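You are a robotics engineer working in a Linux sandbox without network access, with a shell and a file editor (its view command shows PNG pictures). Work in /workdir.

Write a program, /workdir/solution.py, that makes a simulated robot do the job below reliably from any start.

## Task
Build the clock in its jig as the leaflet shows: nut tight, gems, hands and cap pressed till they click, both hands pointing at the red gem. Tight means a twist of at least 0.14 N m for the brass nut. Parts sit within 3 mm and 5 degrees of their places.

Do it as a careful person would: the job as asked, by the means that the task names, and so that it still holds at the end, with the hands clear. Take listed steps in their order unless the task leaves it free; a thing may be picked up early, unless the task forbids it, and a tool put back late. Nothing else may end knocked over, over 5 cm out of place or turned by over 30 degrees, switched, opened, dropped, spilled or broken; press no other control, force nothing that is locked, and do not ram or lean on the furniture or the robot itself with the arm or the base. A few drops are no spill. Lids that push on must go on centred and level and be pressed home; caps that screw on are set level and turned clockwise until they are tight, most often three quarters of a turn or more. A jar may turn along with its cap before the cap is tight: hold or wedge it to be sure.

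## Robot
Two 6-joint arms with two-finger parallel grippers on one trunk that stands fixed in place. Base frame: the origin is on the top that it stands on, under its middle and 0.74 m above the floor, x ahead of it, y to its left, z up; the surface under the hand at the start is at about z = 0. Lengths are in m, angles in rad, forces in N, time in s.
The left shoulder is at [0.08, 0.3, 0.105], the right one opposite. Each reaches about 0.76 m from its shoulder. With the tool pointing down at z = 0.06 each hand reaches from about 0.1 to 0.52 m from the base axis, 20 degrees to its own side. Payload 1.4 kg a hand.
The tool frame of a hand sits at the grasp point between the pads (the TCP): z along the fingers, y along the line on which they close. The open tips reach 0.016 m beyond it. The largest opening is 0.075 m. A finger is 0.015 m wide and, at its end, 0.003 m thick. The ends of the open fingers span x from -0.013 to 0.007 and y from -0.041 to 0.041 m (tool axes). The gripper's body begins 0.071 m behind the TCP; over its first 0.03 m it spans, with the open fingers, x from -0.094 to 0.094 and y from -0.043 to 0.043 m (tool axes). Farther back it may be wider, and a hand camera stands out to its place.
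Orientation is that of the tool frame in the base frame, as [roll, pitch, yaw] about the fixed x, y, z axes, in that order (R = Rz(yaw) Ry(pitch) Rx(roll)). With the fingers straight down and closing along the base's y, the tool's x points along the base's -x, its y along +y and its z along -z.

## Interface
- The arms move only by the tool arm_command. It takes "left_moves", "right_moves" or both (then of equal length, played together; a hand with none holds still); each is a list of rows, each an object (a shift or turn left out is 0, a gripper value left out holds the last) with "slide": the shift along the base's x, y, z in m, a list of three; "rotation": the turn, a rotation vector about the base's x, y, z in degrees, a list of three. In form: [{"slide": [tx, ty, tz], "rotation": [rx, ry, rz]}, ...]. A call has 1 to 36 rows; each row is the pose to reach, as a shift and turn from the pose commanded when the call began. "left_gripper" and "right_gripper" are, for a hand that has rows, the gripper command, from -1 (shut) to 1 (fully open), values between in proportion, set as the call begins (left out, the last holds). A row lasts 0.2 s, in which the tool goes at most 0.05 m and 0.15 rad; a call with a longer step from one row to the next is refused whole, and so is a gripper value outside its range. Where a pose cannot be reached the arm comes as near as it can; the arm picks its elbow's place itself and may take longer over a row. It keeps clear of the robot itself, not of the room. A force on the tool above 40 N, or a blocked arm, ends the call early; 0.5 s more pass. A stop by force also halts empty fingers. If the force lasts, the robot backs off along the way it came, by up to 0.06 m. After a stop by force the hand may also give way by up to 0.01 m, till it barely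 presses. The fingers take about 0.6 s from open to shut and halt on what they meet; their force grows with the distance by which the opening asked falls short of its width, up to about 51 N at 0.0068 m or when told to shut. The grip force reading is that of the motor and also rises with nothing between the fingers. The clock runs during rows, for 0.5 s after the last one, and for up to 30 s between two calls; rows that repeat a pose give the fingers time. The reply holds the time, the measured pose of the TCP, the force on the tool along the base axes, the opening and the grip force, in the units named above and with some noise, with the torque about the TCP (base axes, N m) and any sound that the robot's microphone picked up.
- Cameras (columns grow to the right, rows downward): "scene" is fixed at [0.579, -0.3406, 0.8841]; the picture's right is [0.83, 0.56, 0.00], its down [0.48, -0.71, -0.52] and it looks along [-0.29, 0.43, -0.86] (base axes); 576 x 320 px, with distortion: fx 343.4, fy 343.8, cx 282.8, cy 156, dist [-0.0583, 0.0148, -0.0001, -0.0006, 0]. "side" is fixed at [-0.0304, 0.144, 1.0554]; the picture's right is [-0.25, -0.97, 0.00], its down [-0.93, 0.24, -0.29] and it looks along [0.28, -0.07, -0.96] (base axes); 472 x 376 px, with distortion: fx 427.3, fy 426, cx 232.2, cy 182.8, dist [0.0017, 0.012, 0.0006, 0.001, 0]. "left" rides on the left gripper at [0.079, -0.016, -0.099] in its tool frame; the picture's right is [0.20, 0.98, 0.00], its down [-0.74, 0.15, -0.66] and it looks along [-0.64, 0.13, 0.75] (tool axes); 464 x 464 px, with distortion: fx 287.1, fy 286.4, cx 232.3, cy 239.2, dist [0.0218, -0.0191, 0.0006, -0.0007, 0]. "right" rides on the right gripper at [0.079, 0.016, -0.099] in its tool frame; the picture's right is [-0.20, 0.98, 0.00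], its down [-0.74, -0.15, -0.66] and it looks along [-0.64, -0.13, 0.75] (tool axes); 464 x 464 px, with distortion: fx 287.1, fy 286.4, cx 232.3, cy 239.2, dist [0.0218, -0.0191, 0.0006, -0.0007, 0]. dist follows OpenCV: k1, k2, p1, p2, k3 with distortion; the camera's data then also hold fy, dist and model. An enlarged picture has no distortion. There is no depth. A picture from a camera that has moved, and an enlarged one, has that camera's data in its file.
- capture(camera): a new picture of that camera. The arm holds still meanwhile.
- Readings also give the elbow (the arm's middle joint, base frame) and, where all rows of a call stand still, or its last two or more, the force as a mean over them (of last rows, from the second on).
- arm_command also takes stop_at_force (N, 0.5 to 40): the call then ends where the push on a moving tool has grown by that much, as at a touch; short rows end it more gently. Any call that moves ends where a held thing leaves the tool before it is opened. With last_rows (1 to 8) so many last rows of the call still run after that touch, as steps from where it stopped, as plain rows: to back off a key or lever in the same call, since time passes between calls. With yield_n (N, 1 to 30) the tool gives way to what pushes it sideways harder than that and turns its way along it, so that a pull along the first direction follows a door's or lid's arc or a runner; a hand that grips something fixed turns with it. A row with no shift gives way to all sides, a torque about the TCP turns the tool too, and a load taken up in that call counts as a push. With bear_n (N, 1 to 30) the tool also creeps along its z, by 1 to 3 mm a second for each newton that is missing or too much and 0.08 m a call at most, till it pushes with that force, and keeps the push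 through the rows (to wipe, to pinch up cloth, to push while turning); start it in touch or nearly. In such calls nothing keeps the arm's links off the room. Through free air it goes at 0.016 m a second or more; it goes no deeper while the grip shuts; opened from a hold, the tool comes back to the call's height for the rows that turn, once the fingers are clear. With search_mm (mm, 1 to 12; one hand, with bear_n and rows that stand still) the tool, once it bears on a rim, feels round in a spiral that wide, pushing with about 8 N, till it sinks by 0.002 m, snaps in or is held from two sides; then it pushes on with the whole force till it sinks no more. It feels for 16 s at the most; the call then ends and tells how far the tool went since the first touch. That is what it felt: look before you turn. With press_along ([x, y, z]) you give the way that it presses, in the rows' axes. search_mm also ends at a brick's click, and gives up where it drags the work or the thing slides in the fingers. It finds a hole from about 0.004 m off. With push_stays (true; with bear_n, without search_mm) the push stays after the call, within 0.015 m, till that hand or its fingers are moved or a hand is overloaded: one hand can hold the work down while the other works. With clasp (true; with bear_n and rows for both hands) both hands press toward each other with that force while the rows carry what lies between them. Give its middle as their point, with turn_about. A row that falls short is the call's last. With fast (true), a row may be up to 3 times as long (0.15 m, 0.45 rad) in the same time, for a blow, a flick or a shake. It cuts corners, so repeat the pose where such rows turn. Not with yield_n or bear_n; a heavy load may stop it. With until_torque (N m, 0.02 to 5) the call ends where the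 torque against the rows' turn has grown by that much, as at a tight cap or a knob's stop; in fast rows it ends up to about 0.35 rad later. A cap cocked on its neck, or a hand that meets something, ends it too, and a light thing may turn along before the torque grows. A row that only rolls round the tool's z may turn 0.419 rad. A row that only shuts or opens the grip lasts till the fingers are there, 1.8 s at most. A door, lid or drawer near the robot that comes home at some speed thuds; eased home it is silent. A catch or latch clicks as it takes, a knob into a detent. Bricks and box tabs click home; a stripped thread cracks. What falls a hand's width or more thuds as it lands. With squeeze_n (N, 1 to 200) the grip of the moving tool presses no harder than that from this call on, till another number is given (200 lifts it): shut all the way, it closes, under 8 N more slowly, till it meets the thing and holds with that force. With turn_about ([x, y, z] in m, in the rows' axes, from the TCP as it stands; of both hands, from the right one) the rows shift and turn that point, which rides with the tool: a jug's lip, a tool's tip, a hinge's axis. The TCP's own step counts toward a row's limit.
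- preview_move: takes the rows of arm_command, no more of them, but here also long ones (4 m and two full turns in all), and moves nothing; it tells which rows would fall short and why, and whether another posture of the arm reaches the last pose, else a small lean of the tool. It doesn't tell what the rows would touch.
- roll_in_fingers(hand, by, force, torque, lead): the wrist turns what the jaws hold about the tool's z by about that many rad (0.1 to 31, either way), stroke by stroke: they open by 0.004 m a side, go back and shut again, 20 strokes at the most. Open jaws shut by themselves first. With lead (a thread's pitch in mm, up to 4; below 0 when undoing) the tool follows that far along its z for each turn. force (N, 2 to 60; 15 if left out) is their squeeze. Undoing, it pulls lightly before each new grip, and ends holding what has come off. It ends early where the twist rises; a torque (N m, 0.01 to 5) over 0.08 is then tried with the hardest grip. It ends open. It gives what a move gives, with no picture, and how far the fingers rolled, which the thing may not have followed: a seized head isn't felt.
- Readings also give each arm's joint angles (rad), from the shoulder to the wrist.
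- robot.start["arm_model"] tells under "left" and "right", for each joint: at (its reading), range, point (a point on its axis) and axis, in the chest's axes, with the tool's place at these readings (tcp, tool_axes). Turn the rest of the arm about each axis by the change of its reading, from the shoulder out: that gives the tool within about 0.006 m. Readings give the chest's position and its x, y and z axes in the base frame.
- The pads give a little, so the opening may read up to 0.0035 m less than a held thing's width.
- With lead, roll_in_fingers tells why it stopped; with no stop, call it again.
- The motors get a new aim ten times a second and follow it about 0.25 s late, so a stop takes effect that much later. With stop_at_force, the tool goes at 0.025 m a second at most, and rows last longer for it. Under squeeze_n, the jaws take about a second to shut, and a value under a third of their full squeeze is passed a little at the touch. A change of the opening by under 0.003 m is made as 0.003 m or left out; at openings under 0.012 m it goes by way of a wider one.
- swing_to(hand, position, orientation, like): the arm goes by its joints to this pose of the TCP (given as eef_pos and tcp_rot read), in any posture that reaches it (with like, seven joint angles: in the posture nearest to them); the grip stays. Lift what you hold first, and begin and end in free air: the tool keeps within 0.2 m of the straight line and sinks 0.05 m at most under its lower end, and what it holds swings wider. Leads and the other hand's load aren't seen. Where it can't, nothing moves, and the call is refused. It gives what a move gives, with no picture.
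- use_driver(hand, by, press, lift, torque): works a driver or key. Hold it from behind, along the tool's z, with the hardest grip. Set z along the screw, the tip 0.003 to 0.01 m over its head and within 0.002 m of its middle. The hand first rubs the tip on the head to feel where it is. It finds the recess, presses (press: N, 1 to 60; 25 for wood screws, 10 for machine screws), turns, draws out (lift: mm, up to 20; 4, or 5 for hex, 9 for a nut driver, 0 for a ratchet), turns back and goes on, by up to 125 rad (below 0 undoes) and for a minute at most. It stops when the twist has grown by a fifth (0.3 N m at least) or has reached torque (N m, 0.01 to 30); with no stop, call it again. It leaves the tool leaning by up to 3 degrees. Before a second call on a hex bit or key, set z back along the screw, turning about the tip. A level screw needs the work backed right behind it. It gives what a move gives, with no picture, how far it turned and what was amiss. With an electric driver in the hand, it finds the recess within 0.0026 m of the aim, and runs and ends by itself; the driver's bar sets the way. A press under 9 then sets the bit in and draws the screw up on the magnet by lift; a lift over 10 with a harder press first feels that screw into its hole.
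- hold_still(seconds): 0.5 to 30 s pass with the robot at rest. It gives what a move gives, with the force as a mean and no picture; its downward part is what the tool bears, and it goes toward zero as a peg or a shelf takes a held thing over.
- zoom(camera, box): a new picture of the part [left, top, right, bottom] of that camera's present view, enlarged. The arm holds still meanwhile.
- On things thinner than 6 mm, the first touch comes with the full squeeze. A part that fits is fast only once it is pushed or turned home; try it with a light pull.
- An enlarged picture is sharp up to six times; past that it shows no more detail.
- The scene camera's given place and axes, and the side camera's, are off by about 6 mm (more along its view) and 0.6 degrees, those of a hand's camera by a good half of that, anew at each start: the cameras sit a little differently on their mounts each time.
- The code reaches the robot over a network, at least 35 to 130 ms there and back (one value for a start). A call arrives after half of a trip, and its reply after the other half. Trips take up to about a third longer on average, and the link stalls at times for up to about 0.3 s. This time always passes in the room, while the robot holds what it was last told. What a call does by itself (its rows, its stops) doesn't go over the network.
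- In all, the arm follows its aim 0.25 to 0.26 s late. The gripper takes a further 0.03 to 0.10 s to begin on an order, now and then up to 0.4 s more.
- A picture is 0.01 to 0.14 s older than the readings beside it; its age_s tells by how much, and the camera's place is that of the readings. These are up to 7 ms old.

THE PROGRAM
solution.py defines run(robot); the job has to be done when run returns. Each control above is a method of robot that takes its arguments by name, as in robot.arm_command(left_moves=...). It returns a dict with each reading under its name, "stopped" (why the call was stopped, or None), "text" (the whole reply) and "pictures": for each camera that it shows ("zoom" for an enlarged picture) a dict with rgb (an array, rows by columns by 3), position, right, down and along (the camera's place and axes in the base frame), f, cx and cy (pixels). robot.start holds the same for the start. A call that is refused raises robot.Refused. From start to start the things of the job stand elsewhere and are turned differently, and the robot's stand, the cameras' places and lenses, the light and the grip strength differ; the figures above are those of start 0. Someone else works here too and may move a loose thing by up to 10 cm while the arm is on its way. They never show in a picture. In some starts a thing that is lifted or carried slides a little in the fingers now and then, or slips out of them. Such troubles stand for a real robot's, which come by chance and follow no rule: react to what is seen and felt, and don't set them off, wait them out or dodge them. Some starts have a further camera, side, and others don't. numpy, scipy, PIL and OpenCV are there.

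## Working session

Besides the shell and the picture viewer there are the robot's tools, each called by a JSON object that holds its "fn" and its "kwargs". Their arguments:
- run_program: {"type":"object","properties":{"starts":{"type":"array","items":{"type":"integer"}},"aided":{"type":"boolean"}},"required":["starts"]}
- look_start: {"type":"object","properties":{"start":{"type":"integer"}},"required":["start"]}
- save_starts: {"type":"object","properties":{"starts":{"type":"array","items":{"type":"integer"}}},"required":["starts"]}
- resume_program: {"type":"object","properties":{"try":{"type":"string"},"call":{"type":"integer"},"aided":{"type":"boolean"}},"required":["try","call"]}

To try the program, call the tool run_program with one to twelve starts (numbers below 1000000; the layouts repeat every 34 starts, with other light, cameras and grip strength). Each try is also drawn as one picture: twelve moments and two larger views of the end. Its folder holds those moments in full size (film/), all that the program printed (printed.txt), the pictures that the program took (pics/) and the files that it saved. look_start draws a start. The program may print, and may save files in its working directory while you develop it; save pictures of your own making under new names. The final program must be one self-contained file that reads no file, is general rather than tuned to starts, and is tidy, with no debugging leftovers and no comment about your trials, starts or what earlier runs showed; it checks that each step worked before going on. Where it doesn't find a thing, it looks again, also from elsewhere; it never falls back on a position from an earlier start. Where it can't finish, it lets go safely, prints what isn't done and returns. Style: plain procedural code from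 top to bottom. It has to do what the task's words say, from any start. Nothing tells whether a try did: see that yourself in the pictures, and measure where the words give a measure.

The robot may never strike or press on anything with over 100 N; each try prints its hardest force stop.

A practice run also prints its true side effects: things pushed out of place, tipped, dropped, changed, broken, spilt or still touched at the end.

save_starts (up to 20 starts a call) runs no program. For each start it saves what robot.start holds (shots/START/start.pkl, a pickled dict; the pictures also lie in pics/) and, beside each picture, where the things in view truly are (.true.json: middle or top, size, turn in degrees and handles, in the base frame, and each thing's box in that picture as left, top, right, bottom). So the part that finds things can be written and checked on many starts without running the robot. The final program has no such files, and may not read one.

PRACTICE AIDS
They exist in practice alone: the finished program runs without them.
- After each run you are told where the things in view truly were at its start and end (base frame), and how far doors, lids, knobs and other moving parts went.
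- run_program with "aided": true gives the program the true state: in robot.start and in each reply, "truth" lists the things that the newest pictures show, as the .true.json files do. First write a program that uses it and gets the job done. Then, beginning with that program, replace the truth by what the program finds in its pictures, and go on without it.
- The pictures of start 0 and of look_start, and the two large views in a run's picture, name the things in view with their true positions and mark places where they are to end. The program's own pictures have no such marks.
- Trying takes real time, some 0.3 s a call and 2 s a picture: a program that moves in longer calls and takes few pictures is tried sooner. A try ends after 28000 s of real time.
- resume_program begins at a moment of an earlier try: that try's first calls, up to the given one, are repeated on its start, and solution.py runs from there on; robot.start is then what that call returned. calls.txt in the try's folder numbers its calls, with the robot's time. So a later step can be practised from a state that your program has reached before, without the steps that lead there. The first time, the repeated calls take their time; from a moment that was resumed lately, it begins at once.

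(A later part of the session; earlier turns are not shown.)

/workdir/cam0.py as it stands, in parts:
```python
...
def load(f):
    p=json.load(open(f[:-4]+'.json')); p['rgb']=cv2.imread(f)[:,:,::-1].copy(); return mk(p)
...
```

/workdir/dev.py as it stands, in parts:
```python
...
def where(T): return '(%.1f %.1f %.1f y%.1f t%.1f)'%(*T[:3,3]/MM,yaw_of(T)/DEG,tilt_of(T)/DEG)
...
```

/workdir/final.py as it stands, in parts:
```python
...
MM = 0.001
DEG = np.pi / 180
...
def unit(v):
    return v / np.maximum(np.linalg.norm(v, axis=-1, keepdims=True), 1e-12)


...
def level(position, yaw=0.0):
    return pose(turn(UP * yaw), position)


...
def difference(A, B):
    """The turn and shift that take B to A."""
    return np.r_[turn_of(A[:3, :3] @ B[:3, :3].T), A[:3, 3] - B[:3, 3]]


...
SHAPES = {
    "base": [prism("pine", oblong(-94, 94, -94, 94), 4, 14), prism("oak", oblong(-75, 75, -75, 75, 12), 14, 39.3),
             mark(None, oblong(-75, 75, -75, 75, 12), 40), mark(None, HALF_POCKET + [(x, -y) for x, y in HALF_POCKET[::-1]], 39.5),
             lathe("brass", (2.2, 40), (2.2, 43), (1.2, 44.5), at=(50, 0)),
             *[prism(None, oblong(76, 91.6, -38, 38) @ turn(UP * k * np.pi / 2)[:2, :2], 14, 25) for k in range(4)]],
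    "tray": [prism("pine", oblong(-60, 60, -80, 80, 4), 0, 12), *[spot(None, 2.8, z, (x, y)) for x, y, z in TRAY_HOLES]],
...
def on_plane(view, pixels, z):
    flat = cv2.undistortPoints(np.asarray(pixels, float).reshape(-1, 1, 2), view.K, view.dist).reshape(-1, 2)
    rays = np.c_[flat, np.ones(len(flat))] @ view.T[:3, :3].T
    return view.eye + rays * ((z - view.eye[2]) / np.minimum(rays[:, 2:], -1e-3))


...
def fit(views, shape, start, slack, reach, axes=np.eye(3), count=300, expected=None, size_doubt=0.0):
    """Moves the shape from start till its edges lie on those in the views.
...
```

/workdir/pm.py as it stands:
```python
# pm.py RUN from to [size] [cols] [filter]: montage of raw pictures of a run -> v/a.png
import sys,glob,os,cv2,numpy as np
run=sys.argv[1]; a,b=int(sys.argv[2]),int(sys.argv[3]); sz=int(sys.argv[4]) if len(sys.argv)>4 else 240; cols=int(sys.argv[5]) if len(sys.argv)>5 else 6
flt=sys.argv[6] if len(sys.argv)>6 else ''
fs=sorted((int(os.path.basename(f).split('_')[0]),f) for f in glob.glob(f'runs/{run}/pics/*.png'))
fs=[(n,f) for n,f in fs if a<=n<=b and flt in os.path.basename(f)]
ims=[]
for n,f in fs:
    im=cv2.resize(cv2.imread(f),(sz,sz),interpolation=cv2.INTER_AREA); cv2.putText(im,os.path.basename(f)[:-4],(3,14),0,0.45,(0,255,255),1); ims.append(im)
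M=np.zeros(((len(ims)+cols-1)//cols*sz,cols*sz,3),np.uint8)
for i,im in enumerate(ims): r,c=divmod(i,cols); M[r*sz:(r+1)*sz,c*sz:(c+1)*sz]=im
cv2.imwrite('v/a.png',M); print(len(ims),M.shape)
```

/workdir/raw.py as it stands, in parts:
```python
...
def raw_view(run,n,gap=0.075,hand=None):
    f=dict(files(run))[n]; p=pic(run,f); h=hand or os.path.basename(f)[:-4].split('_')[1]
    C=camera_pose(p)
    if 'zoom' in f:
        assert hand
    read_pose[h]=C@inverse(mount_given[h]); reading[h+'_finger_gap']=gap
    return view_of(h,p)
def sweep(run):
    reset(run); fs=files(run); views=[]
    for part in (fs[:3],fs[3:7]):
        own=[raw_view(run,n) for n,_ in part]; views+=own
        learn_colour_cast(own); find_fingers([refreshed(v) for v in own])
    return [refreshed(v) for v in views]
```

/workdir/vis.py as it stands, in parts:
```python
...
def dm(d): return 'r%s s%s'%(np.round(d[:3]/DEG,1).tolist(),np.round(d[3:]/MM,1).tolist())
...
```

```bash
cd /workdir; python3 pm.py 062_start219 1360 1432 300 6; cp v/a.png v/a219.png; python3 pm.py 062_start219 1420 2513 180 10 zoom; cp v/a.png v/a219z.png; cat src/45_small.py
```

```text
33 (1800, 1800, 3)
73 (1440, 1800, 3)


# ---------------------------------------------------------------- finding the small parts

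GEMS = ("red gem", "blue gem", "green gem", "pink gem", "gem")  # the last is one whose colour does not show
TUMBLING = GEMS + ("cap",)
POINTED = ("movement", "hour hand", "minute hand")
# The tilts in degrees at which the parts may rest.
SMALL = {**dict.fromkeys(POINTED + ("rubber washer", "steel washer", "nut"), [0]), **dict.fromkeys(GEMS, [0, 31, 90, 118, 134, 180]),
         "cap": [0, 90, 125, 180]}
# The colours by which parts are first spotted, with the least and most square mm of it and the kinds that it may be.
SEEDS = {"label": (150, 1000, ["movement"]), "rubber": (200, 700, ["rubber washer"]), "steel": (100, 500, ["steel washer"]),
         "black": (150, 900, ["hour hand"]), "pale": (150, 900, ["minute hand"]), "purple": (12, 200, ["cap"]),
         **{kind.split()[0]: (12, 300, [kind]) for kind in GEMS[:4]}, "brass": (50, 700, ["nut", "cap", "gem"])}

false_sightings = []
fallen = set()


def waist(kind):
    """The middle of the band by which the part is gripped, in its own frame."""
    return UP * {"movement": 25, "rubber washer": 2, "steel washer": 1}.get(kind, 4) * MM


def centre(thing):
    return placed(thing.T, waist(thing.kind))


def floor_map():
    return height_map([thing for thing in things if thing.kind not in SMALL])


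def waist_height(kind, rotation, floor, point):
    """How high the waist of the part is when it rests on the floor near the point."""
    in_hole = kind in GEMS and rotation[2, 2] > 0.97 and floor > BOARD_TOP + MM and any(
        np.linalg.norm((placed(tray.T, np.array(TRAY_HOLES) * MM) - point)[:, :2], axis=1).min() < 0.015 for tray in all_of("tray"))
    return floor + rotation[2] @ waist(kind) - (0 if in_hole else np.min(corners_of(kind) @ rotation[2]))


def by_waist(kind, rotation, point):
    return pose(rotation, point - rotation @ waist(kind))


def floors_behind(view, kind, point, floors):
    """The heights of the floors on which the part may rest if it lies on the line of sight to the point."""
    def under(point, reach=5 * MM):
        return height_at(floors, point + grid([reach, reach, 0], 5 * MM))

    if kind not in TUMBLING:
        return [np.median(under(point)) if kind == "movement" else under(point).max()]
    if kind == "cap" and abs(height_at(floors, on_plane(view, project(view, point), POST_TOP + 5 * MM)[0]) - POST_TOP) < MM:
        return [POST_TOP]
    met = [floor for floor in np.unique(under(point, 0.03))
           if abs(floor + 7 * MM - point[2]) < 0.026 and floor in under(on_plane(view, project(view, point), floor + 7 * MM))]
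    return met or [np.median(under(point))]


def ways_to_rest(view, kind, point, floors, like=None):
    """The poses in which the part may lie on the line of sight to the point; for a clock hand, turned about like that pose."""
    on_its_rim = [90] if kind in fallen & {"nut", "rubber washer"} else []
    turns = [turn(UP * yaw * DEG) @ turn([0, tilt * DEG, 0]) for tilt in SMALL[kind] + on_its_rim
             for yaw in range(0, 360, 8 if kind in POINTED else 20 if tilt % 180 else 360)]
    if like is not None and "hand" in kind:
        turns = [R for R in turns if abs(wrap(yaw_of(R) - yaw_of(like))) < 20 * DEG]
    return [by_waist(kind, R, on_plane(view, project(view, point), waist_height(kind, R, floor, point))[0])
            for floor in floors_behind(view, kind, point, floors) for R in turns]


def overlay(view, kind, starts, reach):
    """Slides a drawing of each start over the picture. For each: the share of it that its colours fill, and the pose there."""
    middle, span = placed(starts[0], waist(kind)), np.linalg.norm(corners_of(kind) - waist(kind), axis=1).max()
    size = pixel_size(view, middle)
    grain = max(min(span / 26, 1 * MM), reach / 60)
    zoom = size / grain
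    half, slide = int(1.3 * span / size * zoom) + 4, int(reach / size * zoom) + 1
    offsets = np.arange(-half - slide, half + slide + 1) / zoom
    pixels = (project(view, middle) + np.stack(np.meshgrid(offsets, offsets), -1)).astype(np.float32)
    rgb = cv2.remap(cv2.GaussianBlur(view.rgb, (0, 0), 0.4 / min(zoom, 1)), pixels, None, cv2.INTER_LINEAR, borderMode=cv2.BORDER_REPLICATE)
    counts = cv2.remap(open_pixels(view), pixels, None, cv2.INTER_NEAREST)
    colours = sorted({piece.colour for piece in SHAPES[kind]} - {None})
    if counts.any():
        rgb[counts == 0] = np.median(rgb[counts > 0], axis=0)
    window = 2 * [int(0.022 / grain)]
    likes = [likeness(rgb, colour, window) for colour in colours]
    glare = np.clip(rgb.min(-1) - 2, -1, 0)
    if kind in TUMBLING:
        glare = 1.5 * likeness(rgb, "pale", window) * np.clip(4 * rgb.mean(-1) - 4.4, 0, 1) - 1
    votes = [np.clip(4 * (like - min(np.percentile(like * counts, 72 if reach and kind in TUMBLING else 50), 0.5)) - 1, glare, 1) * counts for like in likes]
    results = []
    for T in starts:
        drawing, anchor = np.zeros((2 * half + 1, 2 * half + 1), np.uint8), placed(T, waist(kind))
        from_above = (view.eye - anchor) @ T[:3, 2] > 0
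        for piece in SHAPES[kind] if from_above else [piece for piece in SHAPES[kind][::-1] if piece.planes is not None]:
            corners = ((project(view, placed(T, piece.points)) - project(view, anchor)) * zoom * 0.97 + half) * 16
            cv2.fillConvexPoly(drawing, cv2.convexHull(corners.astype(np.int32)), (colours + [None]).index(piece.colour) + 1, cv2.LINE_8, 4)
        total = 0
        for i, vote in enumerate(votes):
            region = (drawing == i + 1).astype(np.float32)
            ring = cv2.dilate(region, np.ones((5, 5), np.uint8)) - region
            total = total + cv2.matchTemplate(vote, region, cv2.TM_CCORR) - cv2.matchTemplate(np.maximum(vote, 0), ring, cv2.TM_CCORR)
        best = np.array(np.unravel_index(total.argmax(), total.shape)[::-1])
        results.append((total.max(), np.sum((drawing > 0) & (drawing <= len(colours))), shifted(T, view.T[:3, :2] @ (best - slide) * size / zoom)))
    area = max(np.mean([area for _, area, _ in results]), 1)
    return sorted(((total / area, T) for total, _, T in results), key=lambda entry: -entry[0])


def trace(view, kind, starts, reach):
    """Slides the outline of a clock hand over the picture's sharp edges, turning it a little. Gives what overlay gives."""
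    turned = [T @ level((0, 0, 0), a * DEG) for T in starts for a in (-2.7, 0, 2.7)]
    return match(view, SHAPES[kind], turned, grid([reach, reach, 0], 0.8 * MM), 0.8 * MM, 100, contrast)


def grounded(view, found, floors):
    """The found pose, slid along the line of sight onto the likeliest floor."""
    point, R = centre(found), found.T[:3, :3]
    doubt = 2 * MM + 10 * pixel_size(view, point)
    options = []
    for floor in np.unique(height_at(floors, point + grid([0.024, 0.024, 0], 3 * MM))):
        moved = on_plane(view, project(view, point), waist_height(found.kind, R, floor, point))[0]
        over = np.any(height_at(floors, moved + grid([3 * MM, 3 * MM, 0], 3 * MM)) == floor)
        options.append((((moved[2] - point[2]) / doubt) ** 2 + 12 * (not over) - min(floor, 0.05) / (6 * MM), moved))
    return by_waist(found.kind, R, min(options, key=lambda option: option[0])[1])


def fit_small(view, kind, T, slack, reach, axes=np.eye(3), expected=None, size_doubt=0.01, plain=False):
    """Fits the part about its waist; plain: to edges of any colour. The score tells how well its colours fill its outline."""
    offset = pose(None, waist(kind))
    shape = [Record(colour=None if plain else piece.colour, points=piece.points - waist(kind),
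                    planes=None if piece.planes is None else piece.planes @ offset) for piece in SHAPES[kind]]
    found = fit([view], shape, T @ offset, slack, reach, axes, 200, None if expected is None else expected @ offset, size_doubt)
    found.T, found.kind = found.T @ inverse(offset), kind
    found.score = overlay(view, kind, [found.T], 0)[0][0]
    return found


def kind_by_dome(view, T):
    """The kind of the gem at T by the colour of its dome, or "gem" where that is in doubt."""
    dome = np.concatenate([circle(r * MM, z * MM) for r, z in ((7.1, 9.6), (6.2, 11.4), (4.6, 13), (2, 13.4))])
    points = placed(T, dome[~blocked(placed(inverse(T), view.eye), dome, SHAPES["gem"], -0.05 * MM)])
    points = points[in_sight(view, points)]
    rgb = sample(view, project(view, points)[None]) if len(points) else np.ones((1, 1, 3))
    rgb = rgb[likeness(rgb, "jewel") > 0.6]
    if len(rgb) < max(5, 0.3 * len(points)):
        return "gem"
    red, green, blue = np.median(rgb / rgb.max(1, keepdims=True), axis=0)
    if red < max(green, blue):
        return "green gem" if green > blue else "blue gem"
    paleness, doubt = 2 * blue - green - 0.54, 0.11 * np.sin(min(tilt_of(T), np.pi / 2))
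    if paleness > doubt or any(thing.fixed for thing in all_of("red gem")):
        return "pink gem"
    return "red gem" if paleness < -doubt else "gem"


def both_ways_round(view, T, floor):
    """The two poses of the movement on the floor in which its label shows as it does at T."""
    label = SHAPES["movement"][1].points.mean(0)
    seen = on_plane(view, project(view, placed(T, label)), floor + label[2])[0]
    return [level(seen, yaw_of(T) + half) @ pose(None, -label) for half in (0, np.pi)]


def locate(view, kind, starts, reach, floors):
    """The best fit of a resting part that lies within reach of one of these poses, or None. sunk: how far under its floor it seems."""
    sharp = pixel_size(view, starts[0][:3, 3]) < 0.35 * MM
    shiny = sharp and kind in TUMBLING
    ranked = trace(view, kind, starts, reach) if sharp and "hand" in kind else overlay(view, kind, starts, reach)
    if ranked[0][0] < (-0.5 if shiny else 0.12):
        return None
    tilt = 4 * DEG if sharp and kind not in POINTED else 0.5 * DEG
    tries = [(T, tilt, 0.0) for _, T in ranked[:3 if sharp else 1]]
    if kind == "movement":
        tries += [(T, tilt, 0.0) for T in both_ways_round(view, ranked[0][1], starts[0][2, 3])]
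    if shiny:
        ranked = overlay(view, kind, ways_to_rest(view, kind, placed(ranked[0][1], waist(kind)), floors), 6 * MM)
        by_tilt_and_floor = {(round(tilt_of(T), 2), round(placed(inverse(view.T) @ T, waist(kind))[2], 3)): T
                             for score, T in ranked[::-1] if score > ranked[0][0] - 0.5}
        tries = [(T, 0.4 * DEG, 0.0) for T in [ranked[1][1], *by_tilt_and_floor.values()]] + [(ranked[0][1], 6 * DEG, 0.15)]
    fits = [(fit_small(view, kind, T, [free, free, 10 * DEG] + [4 * MM if sharp else 1 * MM] * 3, (2.2 if kind in POINTED else 1.5) * MM,
                       size_doubt=0.005, plain=shiny), handicap) for T, free, handicap in tries]
    found = max(fits, key=lambda entry: entry[0].quality + 0.6 * entry[0].score - entry[1])[0]
    resting = grounded(view, found, floors)
    slack = [0.4 * DEG if shiny else 0.3 * tilt] * 2 + [10 * DEG, 8 * MM, 8 * MM, (2.5 if sharp else 1) * MM]
    found = fit_small(view, kind, found.T if sharp else resting, slack, 1.2 * MM, expected=resting, size_doubt=0.01 if sharp else 0.025, plain=shiny)
    found.sunk = (resting - found.T)[2] @ [*waist(kind), 1]
    if shiny and abs(found.sunk) > 5 * MM:
        found.T, found.sunk, found.quality = resting, 0.0, found.quality - 0.15
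    if kind in GEMS:
        found.kind = kind_by_dome(view, found.T)
    if shiny:
        least, fill = 0.68 if centre(found)[2] > BASE_TOP and found.kind not in GEMS[:4] else 0.5, 0.0
    else:
        least, fill = 0.25 if kind in GEMS[:4] + ("cap",) else 0.55 if "hand" in kind and not sharp else 0.45, 0.15
    return found if found.quality > least and found.score > fill and share_in_sight(view, SHAPES[kind], found.T) > (0.5 if sharp else 0.7) else None


def examine(view, thing, reach, floors):
    """The part that a close view shows within reach of the thing, or None. Gems and the cap may have been taken for each other."""
    kinds = [thing.kind] if thing.kind not in TUMBLING else ["gem"] if all_of("cap") and thing.kind != "cap" else ["gem", "cap"]
    fits = [locate(view, kind, ways_to_rest(view, kind, centre(thing), floors, thing.T), reach, floors) for kind in kinds]
    return max((found for found in fits if found and found.quality > 0.4), key=lambda found: found.quality + 0.5 * found.score, default=None)


def noted_near(view, point, radius):
    """The parts that are noted close to the line of sight to the point. Of the movement in its jig only the shaft counts."""
    ray = unit(point - view.eye)
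    return [thing for thing in things if thing.kind in SMALL and any(
        np.linalg.norm(np.cross(placed(thing.T, piece.points.mean(0)) - view.eye, ray)) < radius
        for piece in SHAPES[thing.kind][2 if thing.fixed and thing.kind == "movement" else 0:])]


def find_small(views, on_clock=()):
    """Notes the parts that the views show, going by the clearest sightings first. Only the given kinds are sought on the clock."""
    def wanted(kinds):
        return [kind for kind in kinds if kind in GEMS or not all_of(kind)]

    floors = floor_map()
    seeds = [(colour == "brass", pixel_size(view, seed) / unit(view.eye - seed)[2], view, kinds, seed) for view in views
             for colour, (least, most, kinds) in SEEDS.items() if wanted(kinds)
             for seed in patches(view, colour, 0.016, least, most) if pixel_size(view, seed) < 1.15 * MM]
    for only_brass, _, view, kinds, seed in sorted(seeds, key=lambda entry: entry[:2]):
        highest = 0.05 if set(kinds) & set(on_clock) else 0.02
        over_dial = on_plane(view, project(view, seed), 0.05)[0]
        if 0.035 < height_at(floors, over_dial) < highest:
            seed = over_dial
        by_leaflet = only_brass and seed[0] > the("base").T[0, 3] + 0.16
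        if by_leaflet or height_at(floors, seed) > highest or noted_near(view, seed, 11 * MM) and kinds != ["movement"]:
            continue
        fits = [locate(view, kind, ways_to_rest(view, kind, seed, floors), 0.036 if kind in POINTED else 0.007, floors) for kind in wanted(kinds)]
        found = max(filter(None, fits), key=lambda found: found.quality + found.score, default=None)
        if found and found.kind == "movement":
            for shaft_taken_for_a_part in noted_near(view, centre(found), 12 * MM):
                forget(shaft_taken_for_a_part)
        if not found or found.T[2, 3] > highest + 0.015 or noted_near(view, centre(found), 9 * MM):
            continue
        mistaken = sum(np.linalg.norm(centre(found) - place) < 0.012 for place in false_sightings) > 1
        if not mistaken and (found.quality > 0.38 or found.T[2, 3] < 0.035):
            note("gem" if only_brass and found.kind == "cap" else found.kind, shifted(found.T, found.sunk * UP))
```

View /workdir/v/a219.png

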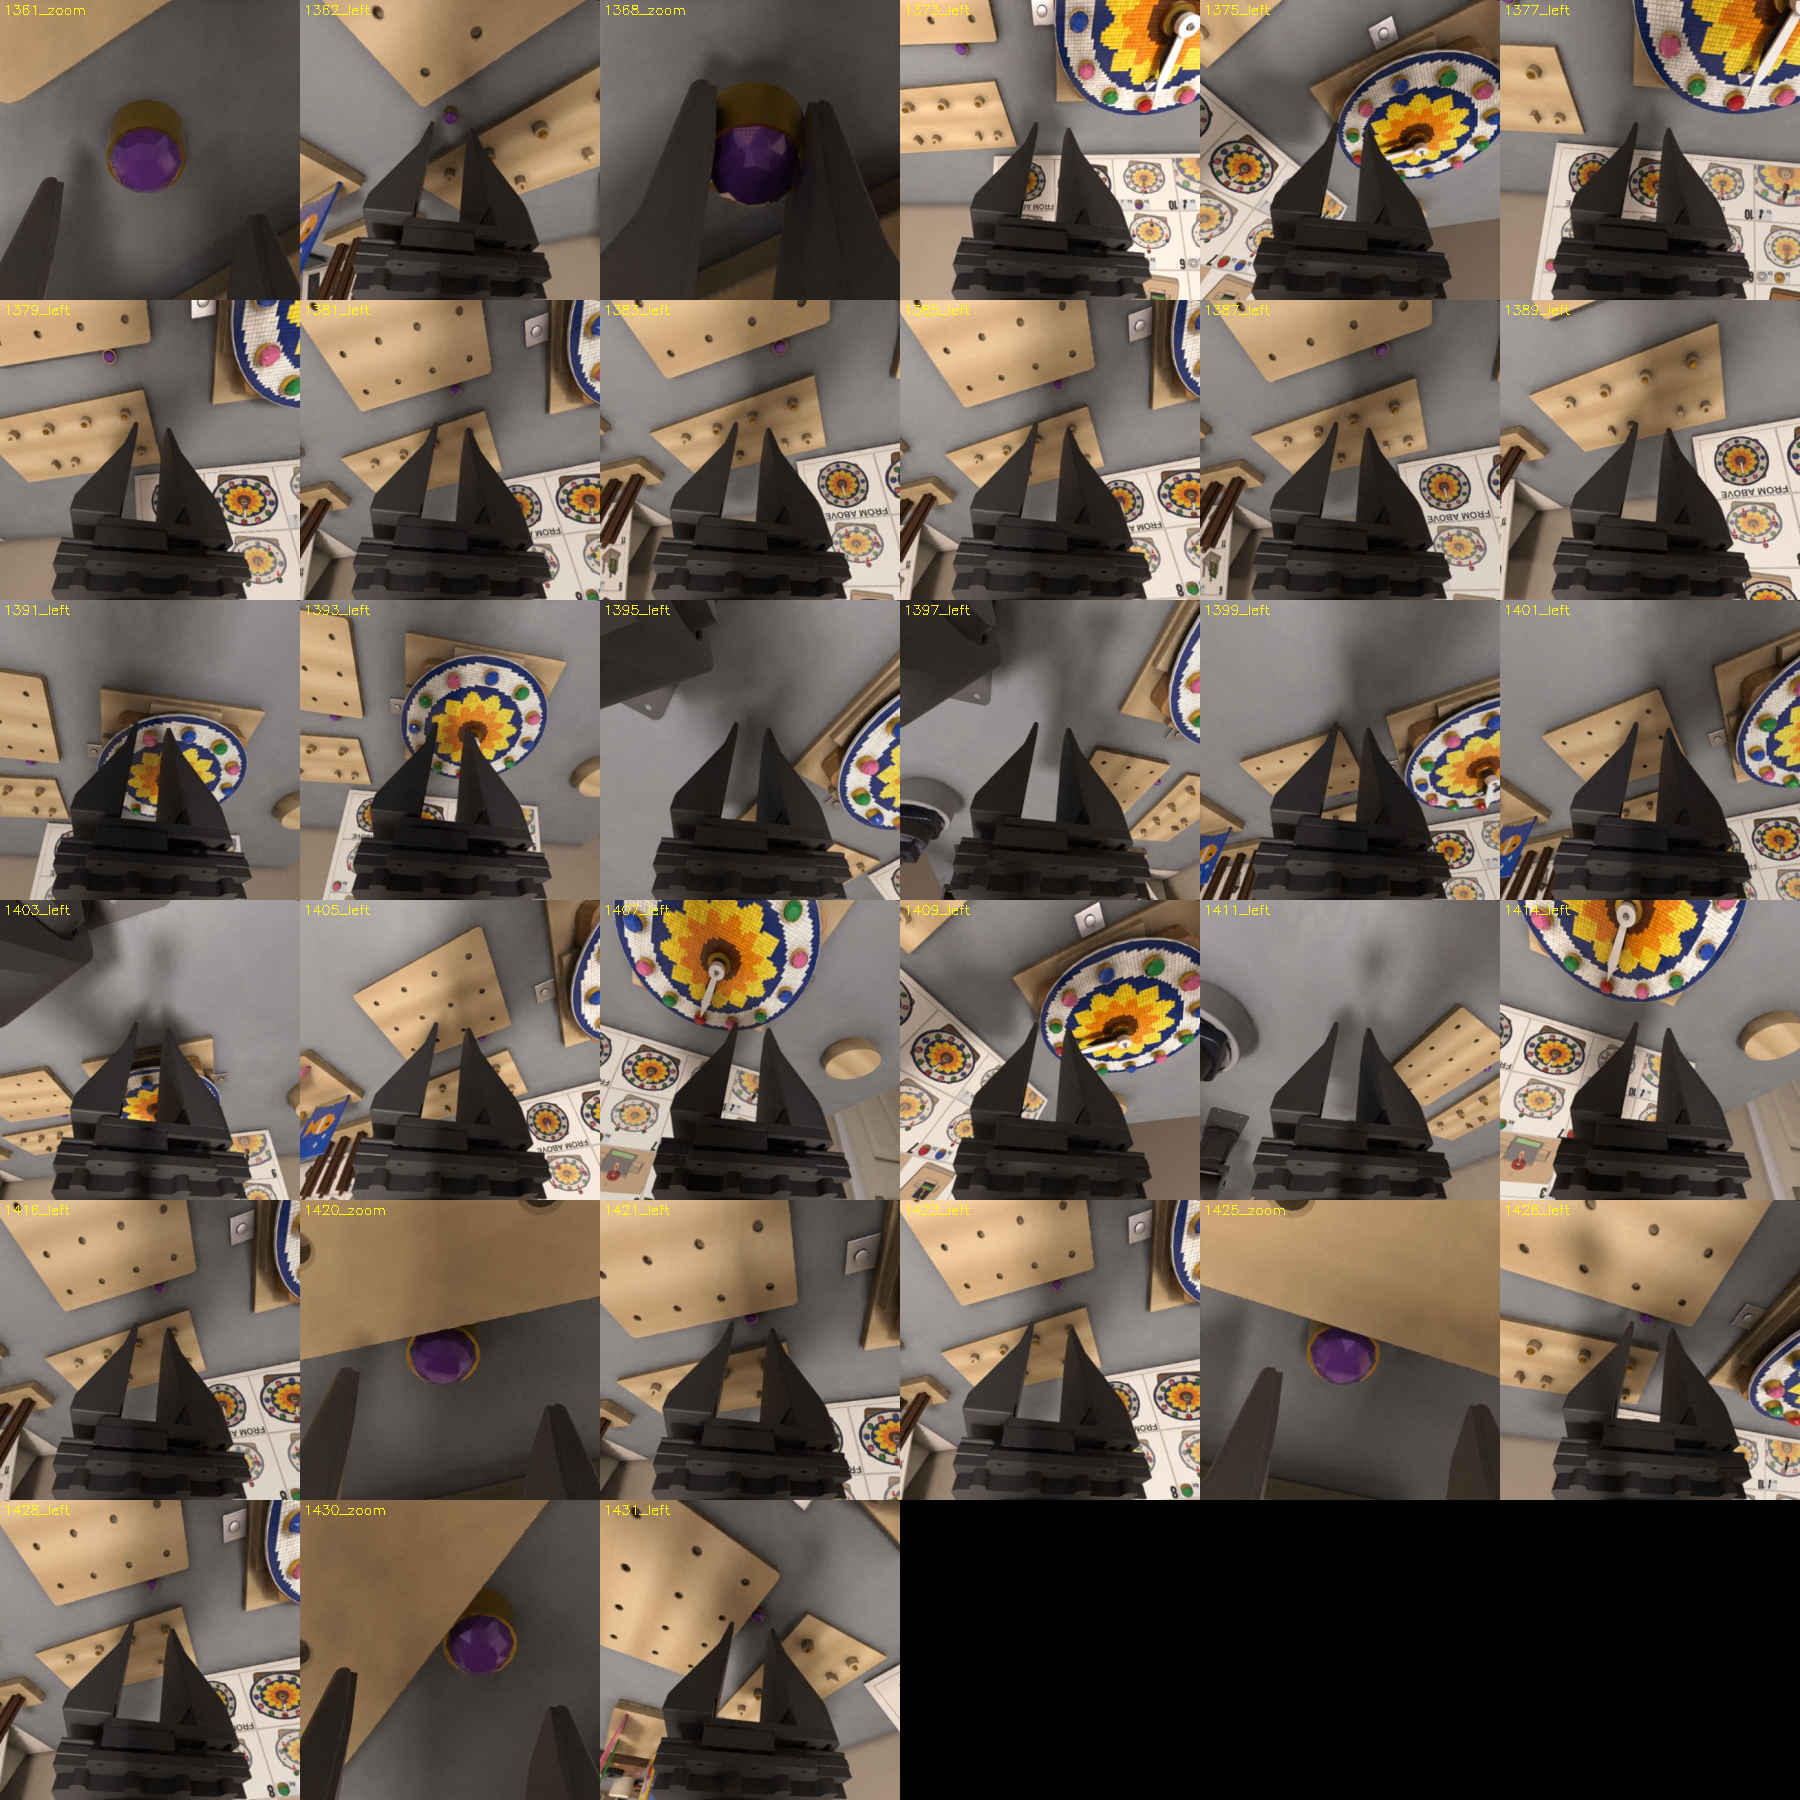

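View /workdir/v/a219z.png

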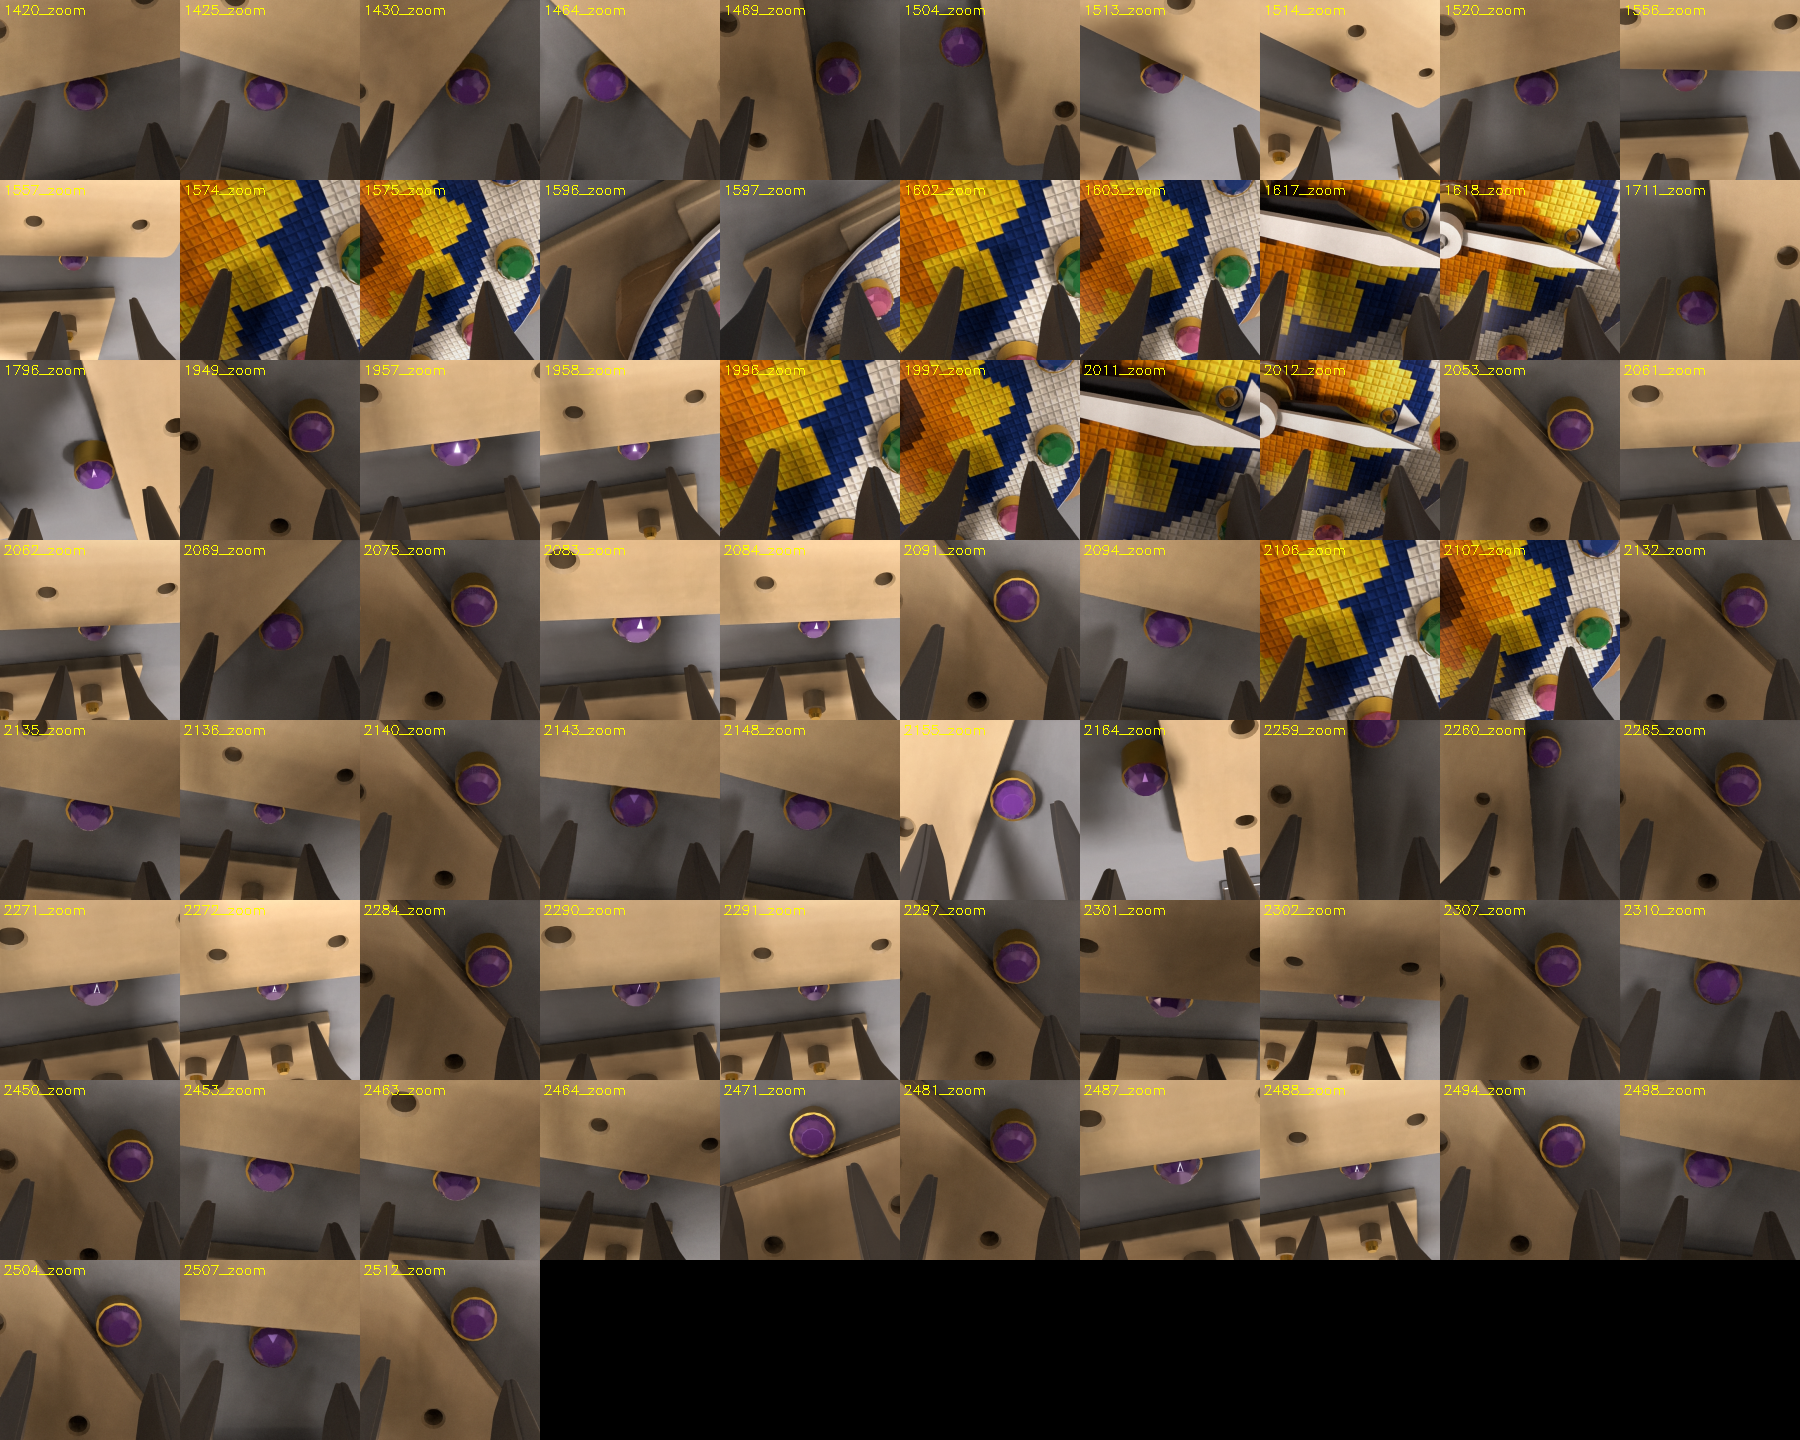

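```bash
cd /workdir; cat src/35_table.py; for d in runs/06[012]_*; do echo -n "$(wc -l < $d/calls.txt) "; done; echo; cat > z40.py <<'E'
from raw import *
import raw
raw.start_of=lambda run: pickle.load(open(sorted(glob.glob('/workdir/shots/*/start.pkl'))[0],'rb'))
run='062_start222'; sweep(run)
S=SHAPES['board']
a=raw_view(run,1077,.012); b=raw_view(run,1079,.012)
print(where(a.tool),where(b.tool))
c=on_plane(a,np.array([[135,50],[20,135],[236,215]])*464/300,0.008); print(c*1000)
d=unit(c[2]-c[0]); mid=(c[0]+c[1])/2+d*.111; yaw=np.arctan2(d[1],d[0])-np.pi/2
fs=[fit([a],S,level((mid[0],mid[1],z),yaw),[4*DEG]*3+[.01]*3,8*MM) for z in (-.006,0,.006)]
f=max(fs,key=lambda f:f.quality); f=fit([a],S,f.T,[4*DEG]*3+[.01]*3,4*MM); print(f.quality,where(f.T))
slack=[1 * DEG, 1 * DEG, 4 * DEG, 4 * MM, 4 * MM, 1 * MM]
for sl,r in ((slack,4),([.3*DEG]*3+[1*MM]*3,2),([.1*DEG]*3+[.3*MM]*3,2)):
    g=fit([b],S,f.T,sl,r*MM); print(g.quality,dm(difference(g.T,f.T)))
E
time python3 z40.py; python3 pm.py 062_start217 560 1500 150 12 zoom
```

```text
# ---------------------------------------------------------------- what lies on the table, as a map of heights

MAP_CORNER, MAP_CELLS = np.array([-0.2, -0.9]), (1100, 1800)
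POSTS = [(-32, 81), (-32, 31), (-32, -19), (-32, -69), (28, 86), (28, -14)]
ROBOT_FEET = [lathe(None, (52, 0), (52, 30)), lathe(None, (35, 0), (35, 400)), prism(None, oblong(-190, -15, -90, 90), 0, 400),
              *[piece for y in (300, -300) for piece in (prism(None, oblong(20, 100, y - 102, y + 102), 0, 5), lathe(None, (48, 0), (48, 400), at=(60, y)))]]
# What stands with a thing without being part of its shape. The leaflet leans behind the jig, the lantern kit stands to its right.
AROUND = {
    "base": [prism(None, oblong(-12, 12, -117, 117), 0, 3), *[lathe(None, (5, 3), (5, 6), at=(0, y)) for y in (-107, 107)],
             *[prism(None, oblong(195 + 0.3 * z, 400, -190, 290), 0, z + 10) for z in range(0, 300, 10)],
             *[prism(None, oblong(near, 400, -900, side), 0, top) for near, side, top in ((-80, -437, 18), (-70, -451, 135), (110, -451, 175))]],
    "board": [lathe(None, (6, 8), (6, 18), at=at) for at in POSTS],
}

things = []


def all_of(kind):
    return [thing for thing in things if thing.kind == kind]


def loose(*kinds):
    return [thing for thing in things if thing.kind in kinds and not thing.fixed]


def all_but(thing):
    return [rest for rest in things if rest is not thing]


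def the(kind):
    if not all_of(kind):
        raise Trouble(f"the {kind} was not found")
    return all_of(kind)[0]


def note(kind, T):
    things.append(Record(kind=kind, T=T, fixed=False, laid=0))
    return things[-1]


def forget(thing):
    things[:] = all_but(thing)


def cells(points):
    return np.clip(np.round((np.asarray(points)[..., :2] - MAP_CORNER) / MM), 0, np.array(MAP_CELLS) - 1).astype(np.int32)


def height_map(among, widen=0.0, own=ROBOT_FEET):
    """The greatest height over each square mm, with every outline widened."""
    bodies = [piece.points for piece in own] + [
        placed(thing.T, piece.points) for thing in among for piece in SHAPES[thing.kind] + AROUND.get(thing.kind, []) if piece.planes is not None]
    heights = np.zeros(MAP_CELLS, np.float32)
    for points in sorted(bodies, key=lambda points: points[:, 2].max()):
        outline = cv2.convexHull(cells(points)[:, ::-1].copy())
        cv2.fillConvexPoly(heights, outline, points[:, 2].max())
        if widen:
            cv2.polylines(heights, [outline], True, points[:, 2].max(), int(2 * widen / MM))
    return heights


def height_at(heights, points):
    at = cells(points)
    return heights[at[..., 0], at[..., 1]]


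def hidden(heights, eye, points):
    """Which of the points have something in front of them."""
    lines = points + np.arange(0.008, 0.13, 0.004)[:, None, None] * unit(eye - points)
    return np.any(lines[..., 2] < height_at(heights, lines), axis=0)
924 909 1073 945 950 1030 921 1155 1191 1032 1063 1195 895 914 933 1162 854 1323 1276 780 766 1010 926 1130 921 1128 1013 1819 1265 2434 987 1085 1085 955 1043 975 
(401.4 -169.1 33.0 y-108.8 t177.4) (402.1 -168.4 49.7 y-108.7 t177.4)
[[ 378.47 -217.98    8.  ]
 [ 487.85 -214.95    8.  ]
 [ 372.01   -6.11    8.  ]]
0.9192508475124168 (432.3 -104.5 -0.9 y1.8 t3.1)
0.5838343544561808 r[-1.8, 1.3, 0.6] s[0.2, 0.6, 0.2]
0.497499823739053 r[-0.5, 0.3, 0.6] s[0.7, 1.0, 0.2]
0.44811128330497074 r[-0.1, -0.0, 0.2] s[0.0, 1.0, 0.1]
36 (450, 1800, 3)
real	0m1.760s
user	0m1.412s
sys	0m0.287s
```

View /workdir/v/a.png

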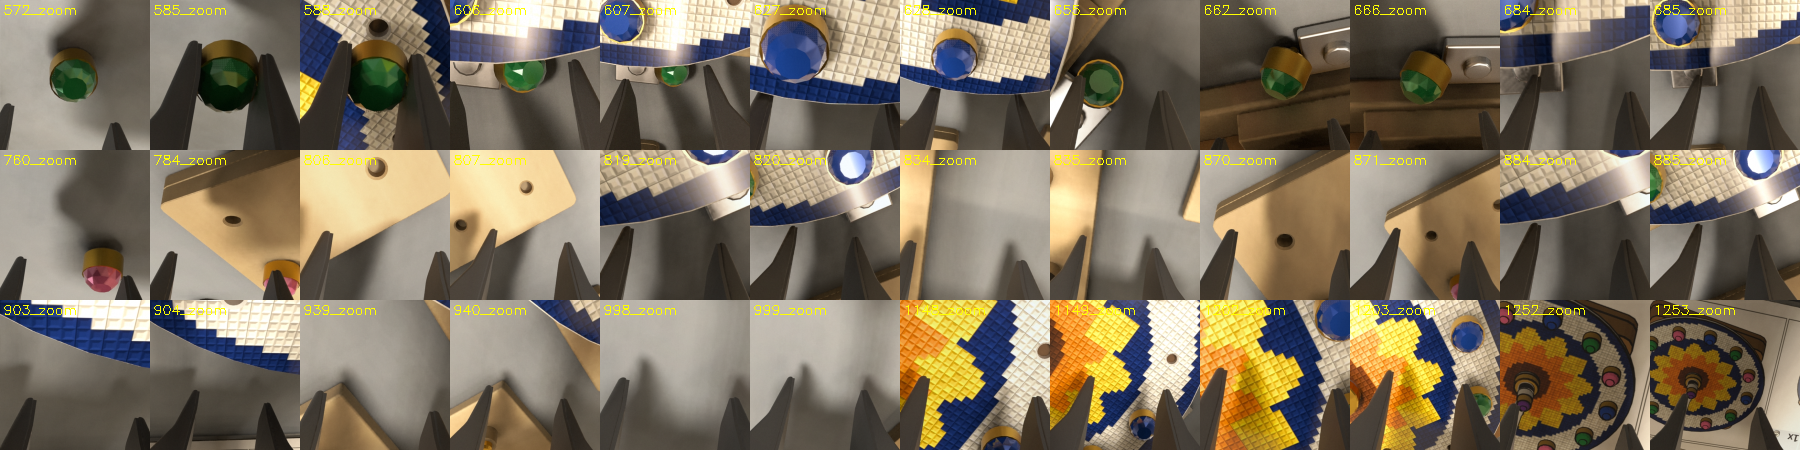

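```bash
cd /workdir; python3 pm.py 062_start217 653 712 300 6; sed -n 620,650p runs/062_start217/calls.txt | tr '\n' ';'
```

```text
19 (1200, 1800, 3)
620 1267.5 s arm_command;621 1269.8 s arm_command;622 1270.7 s arm_command;623 1272.3 s arm_command;624 1272.3 s capture;625 1275.6 s arm_command;626 1283.6 s arm_command;627 1285.3 s arm_command;628 1293.1 s arm_command;629 1293.9 s arm_command;630 1294.0 s zoom;631 1295.2 s zoom;632 1300.5 s arm_command;633 1300.5 s capture;634 1303.5 s arm_command;635 1303.5 s capture;636 1306.6 s arm_command;637 1306.7 s capture;638 1310.3 s arm_command;639 1310.3 s capture;640 1318.4 s arm_command;641 1326.4 s arm_command;642 1327.6 s arm_command;643 1327.7 s capture;644 1338.8 s arm_command;645 1339.9 s arm_command;646 1348.0 s arm_command;647 1349.3 s arm_command;648 1349.4 s capture;649 1352.6 s arm_command;650 1352.6 s capture;
```

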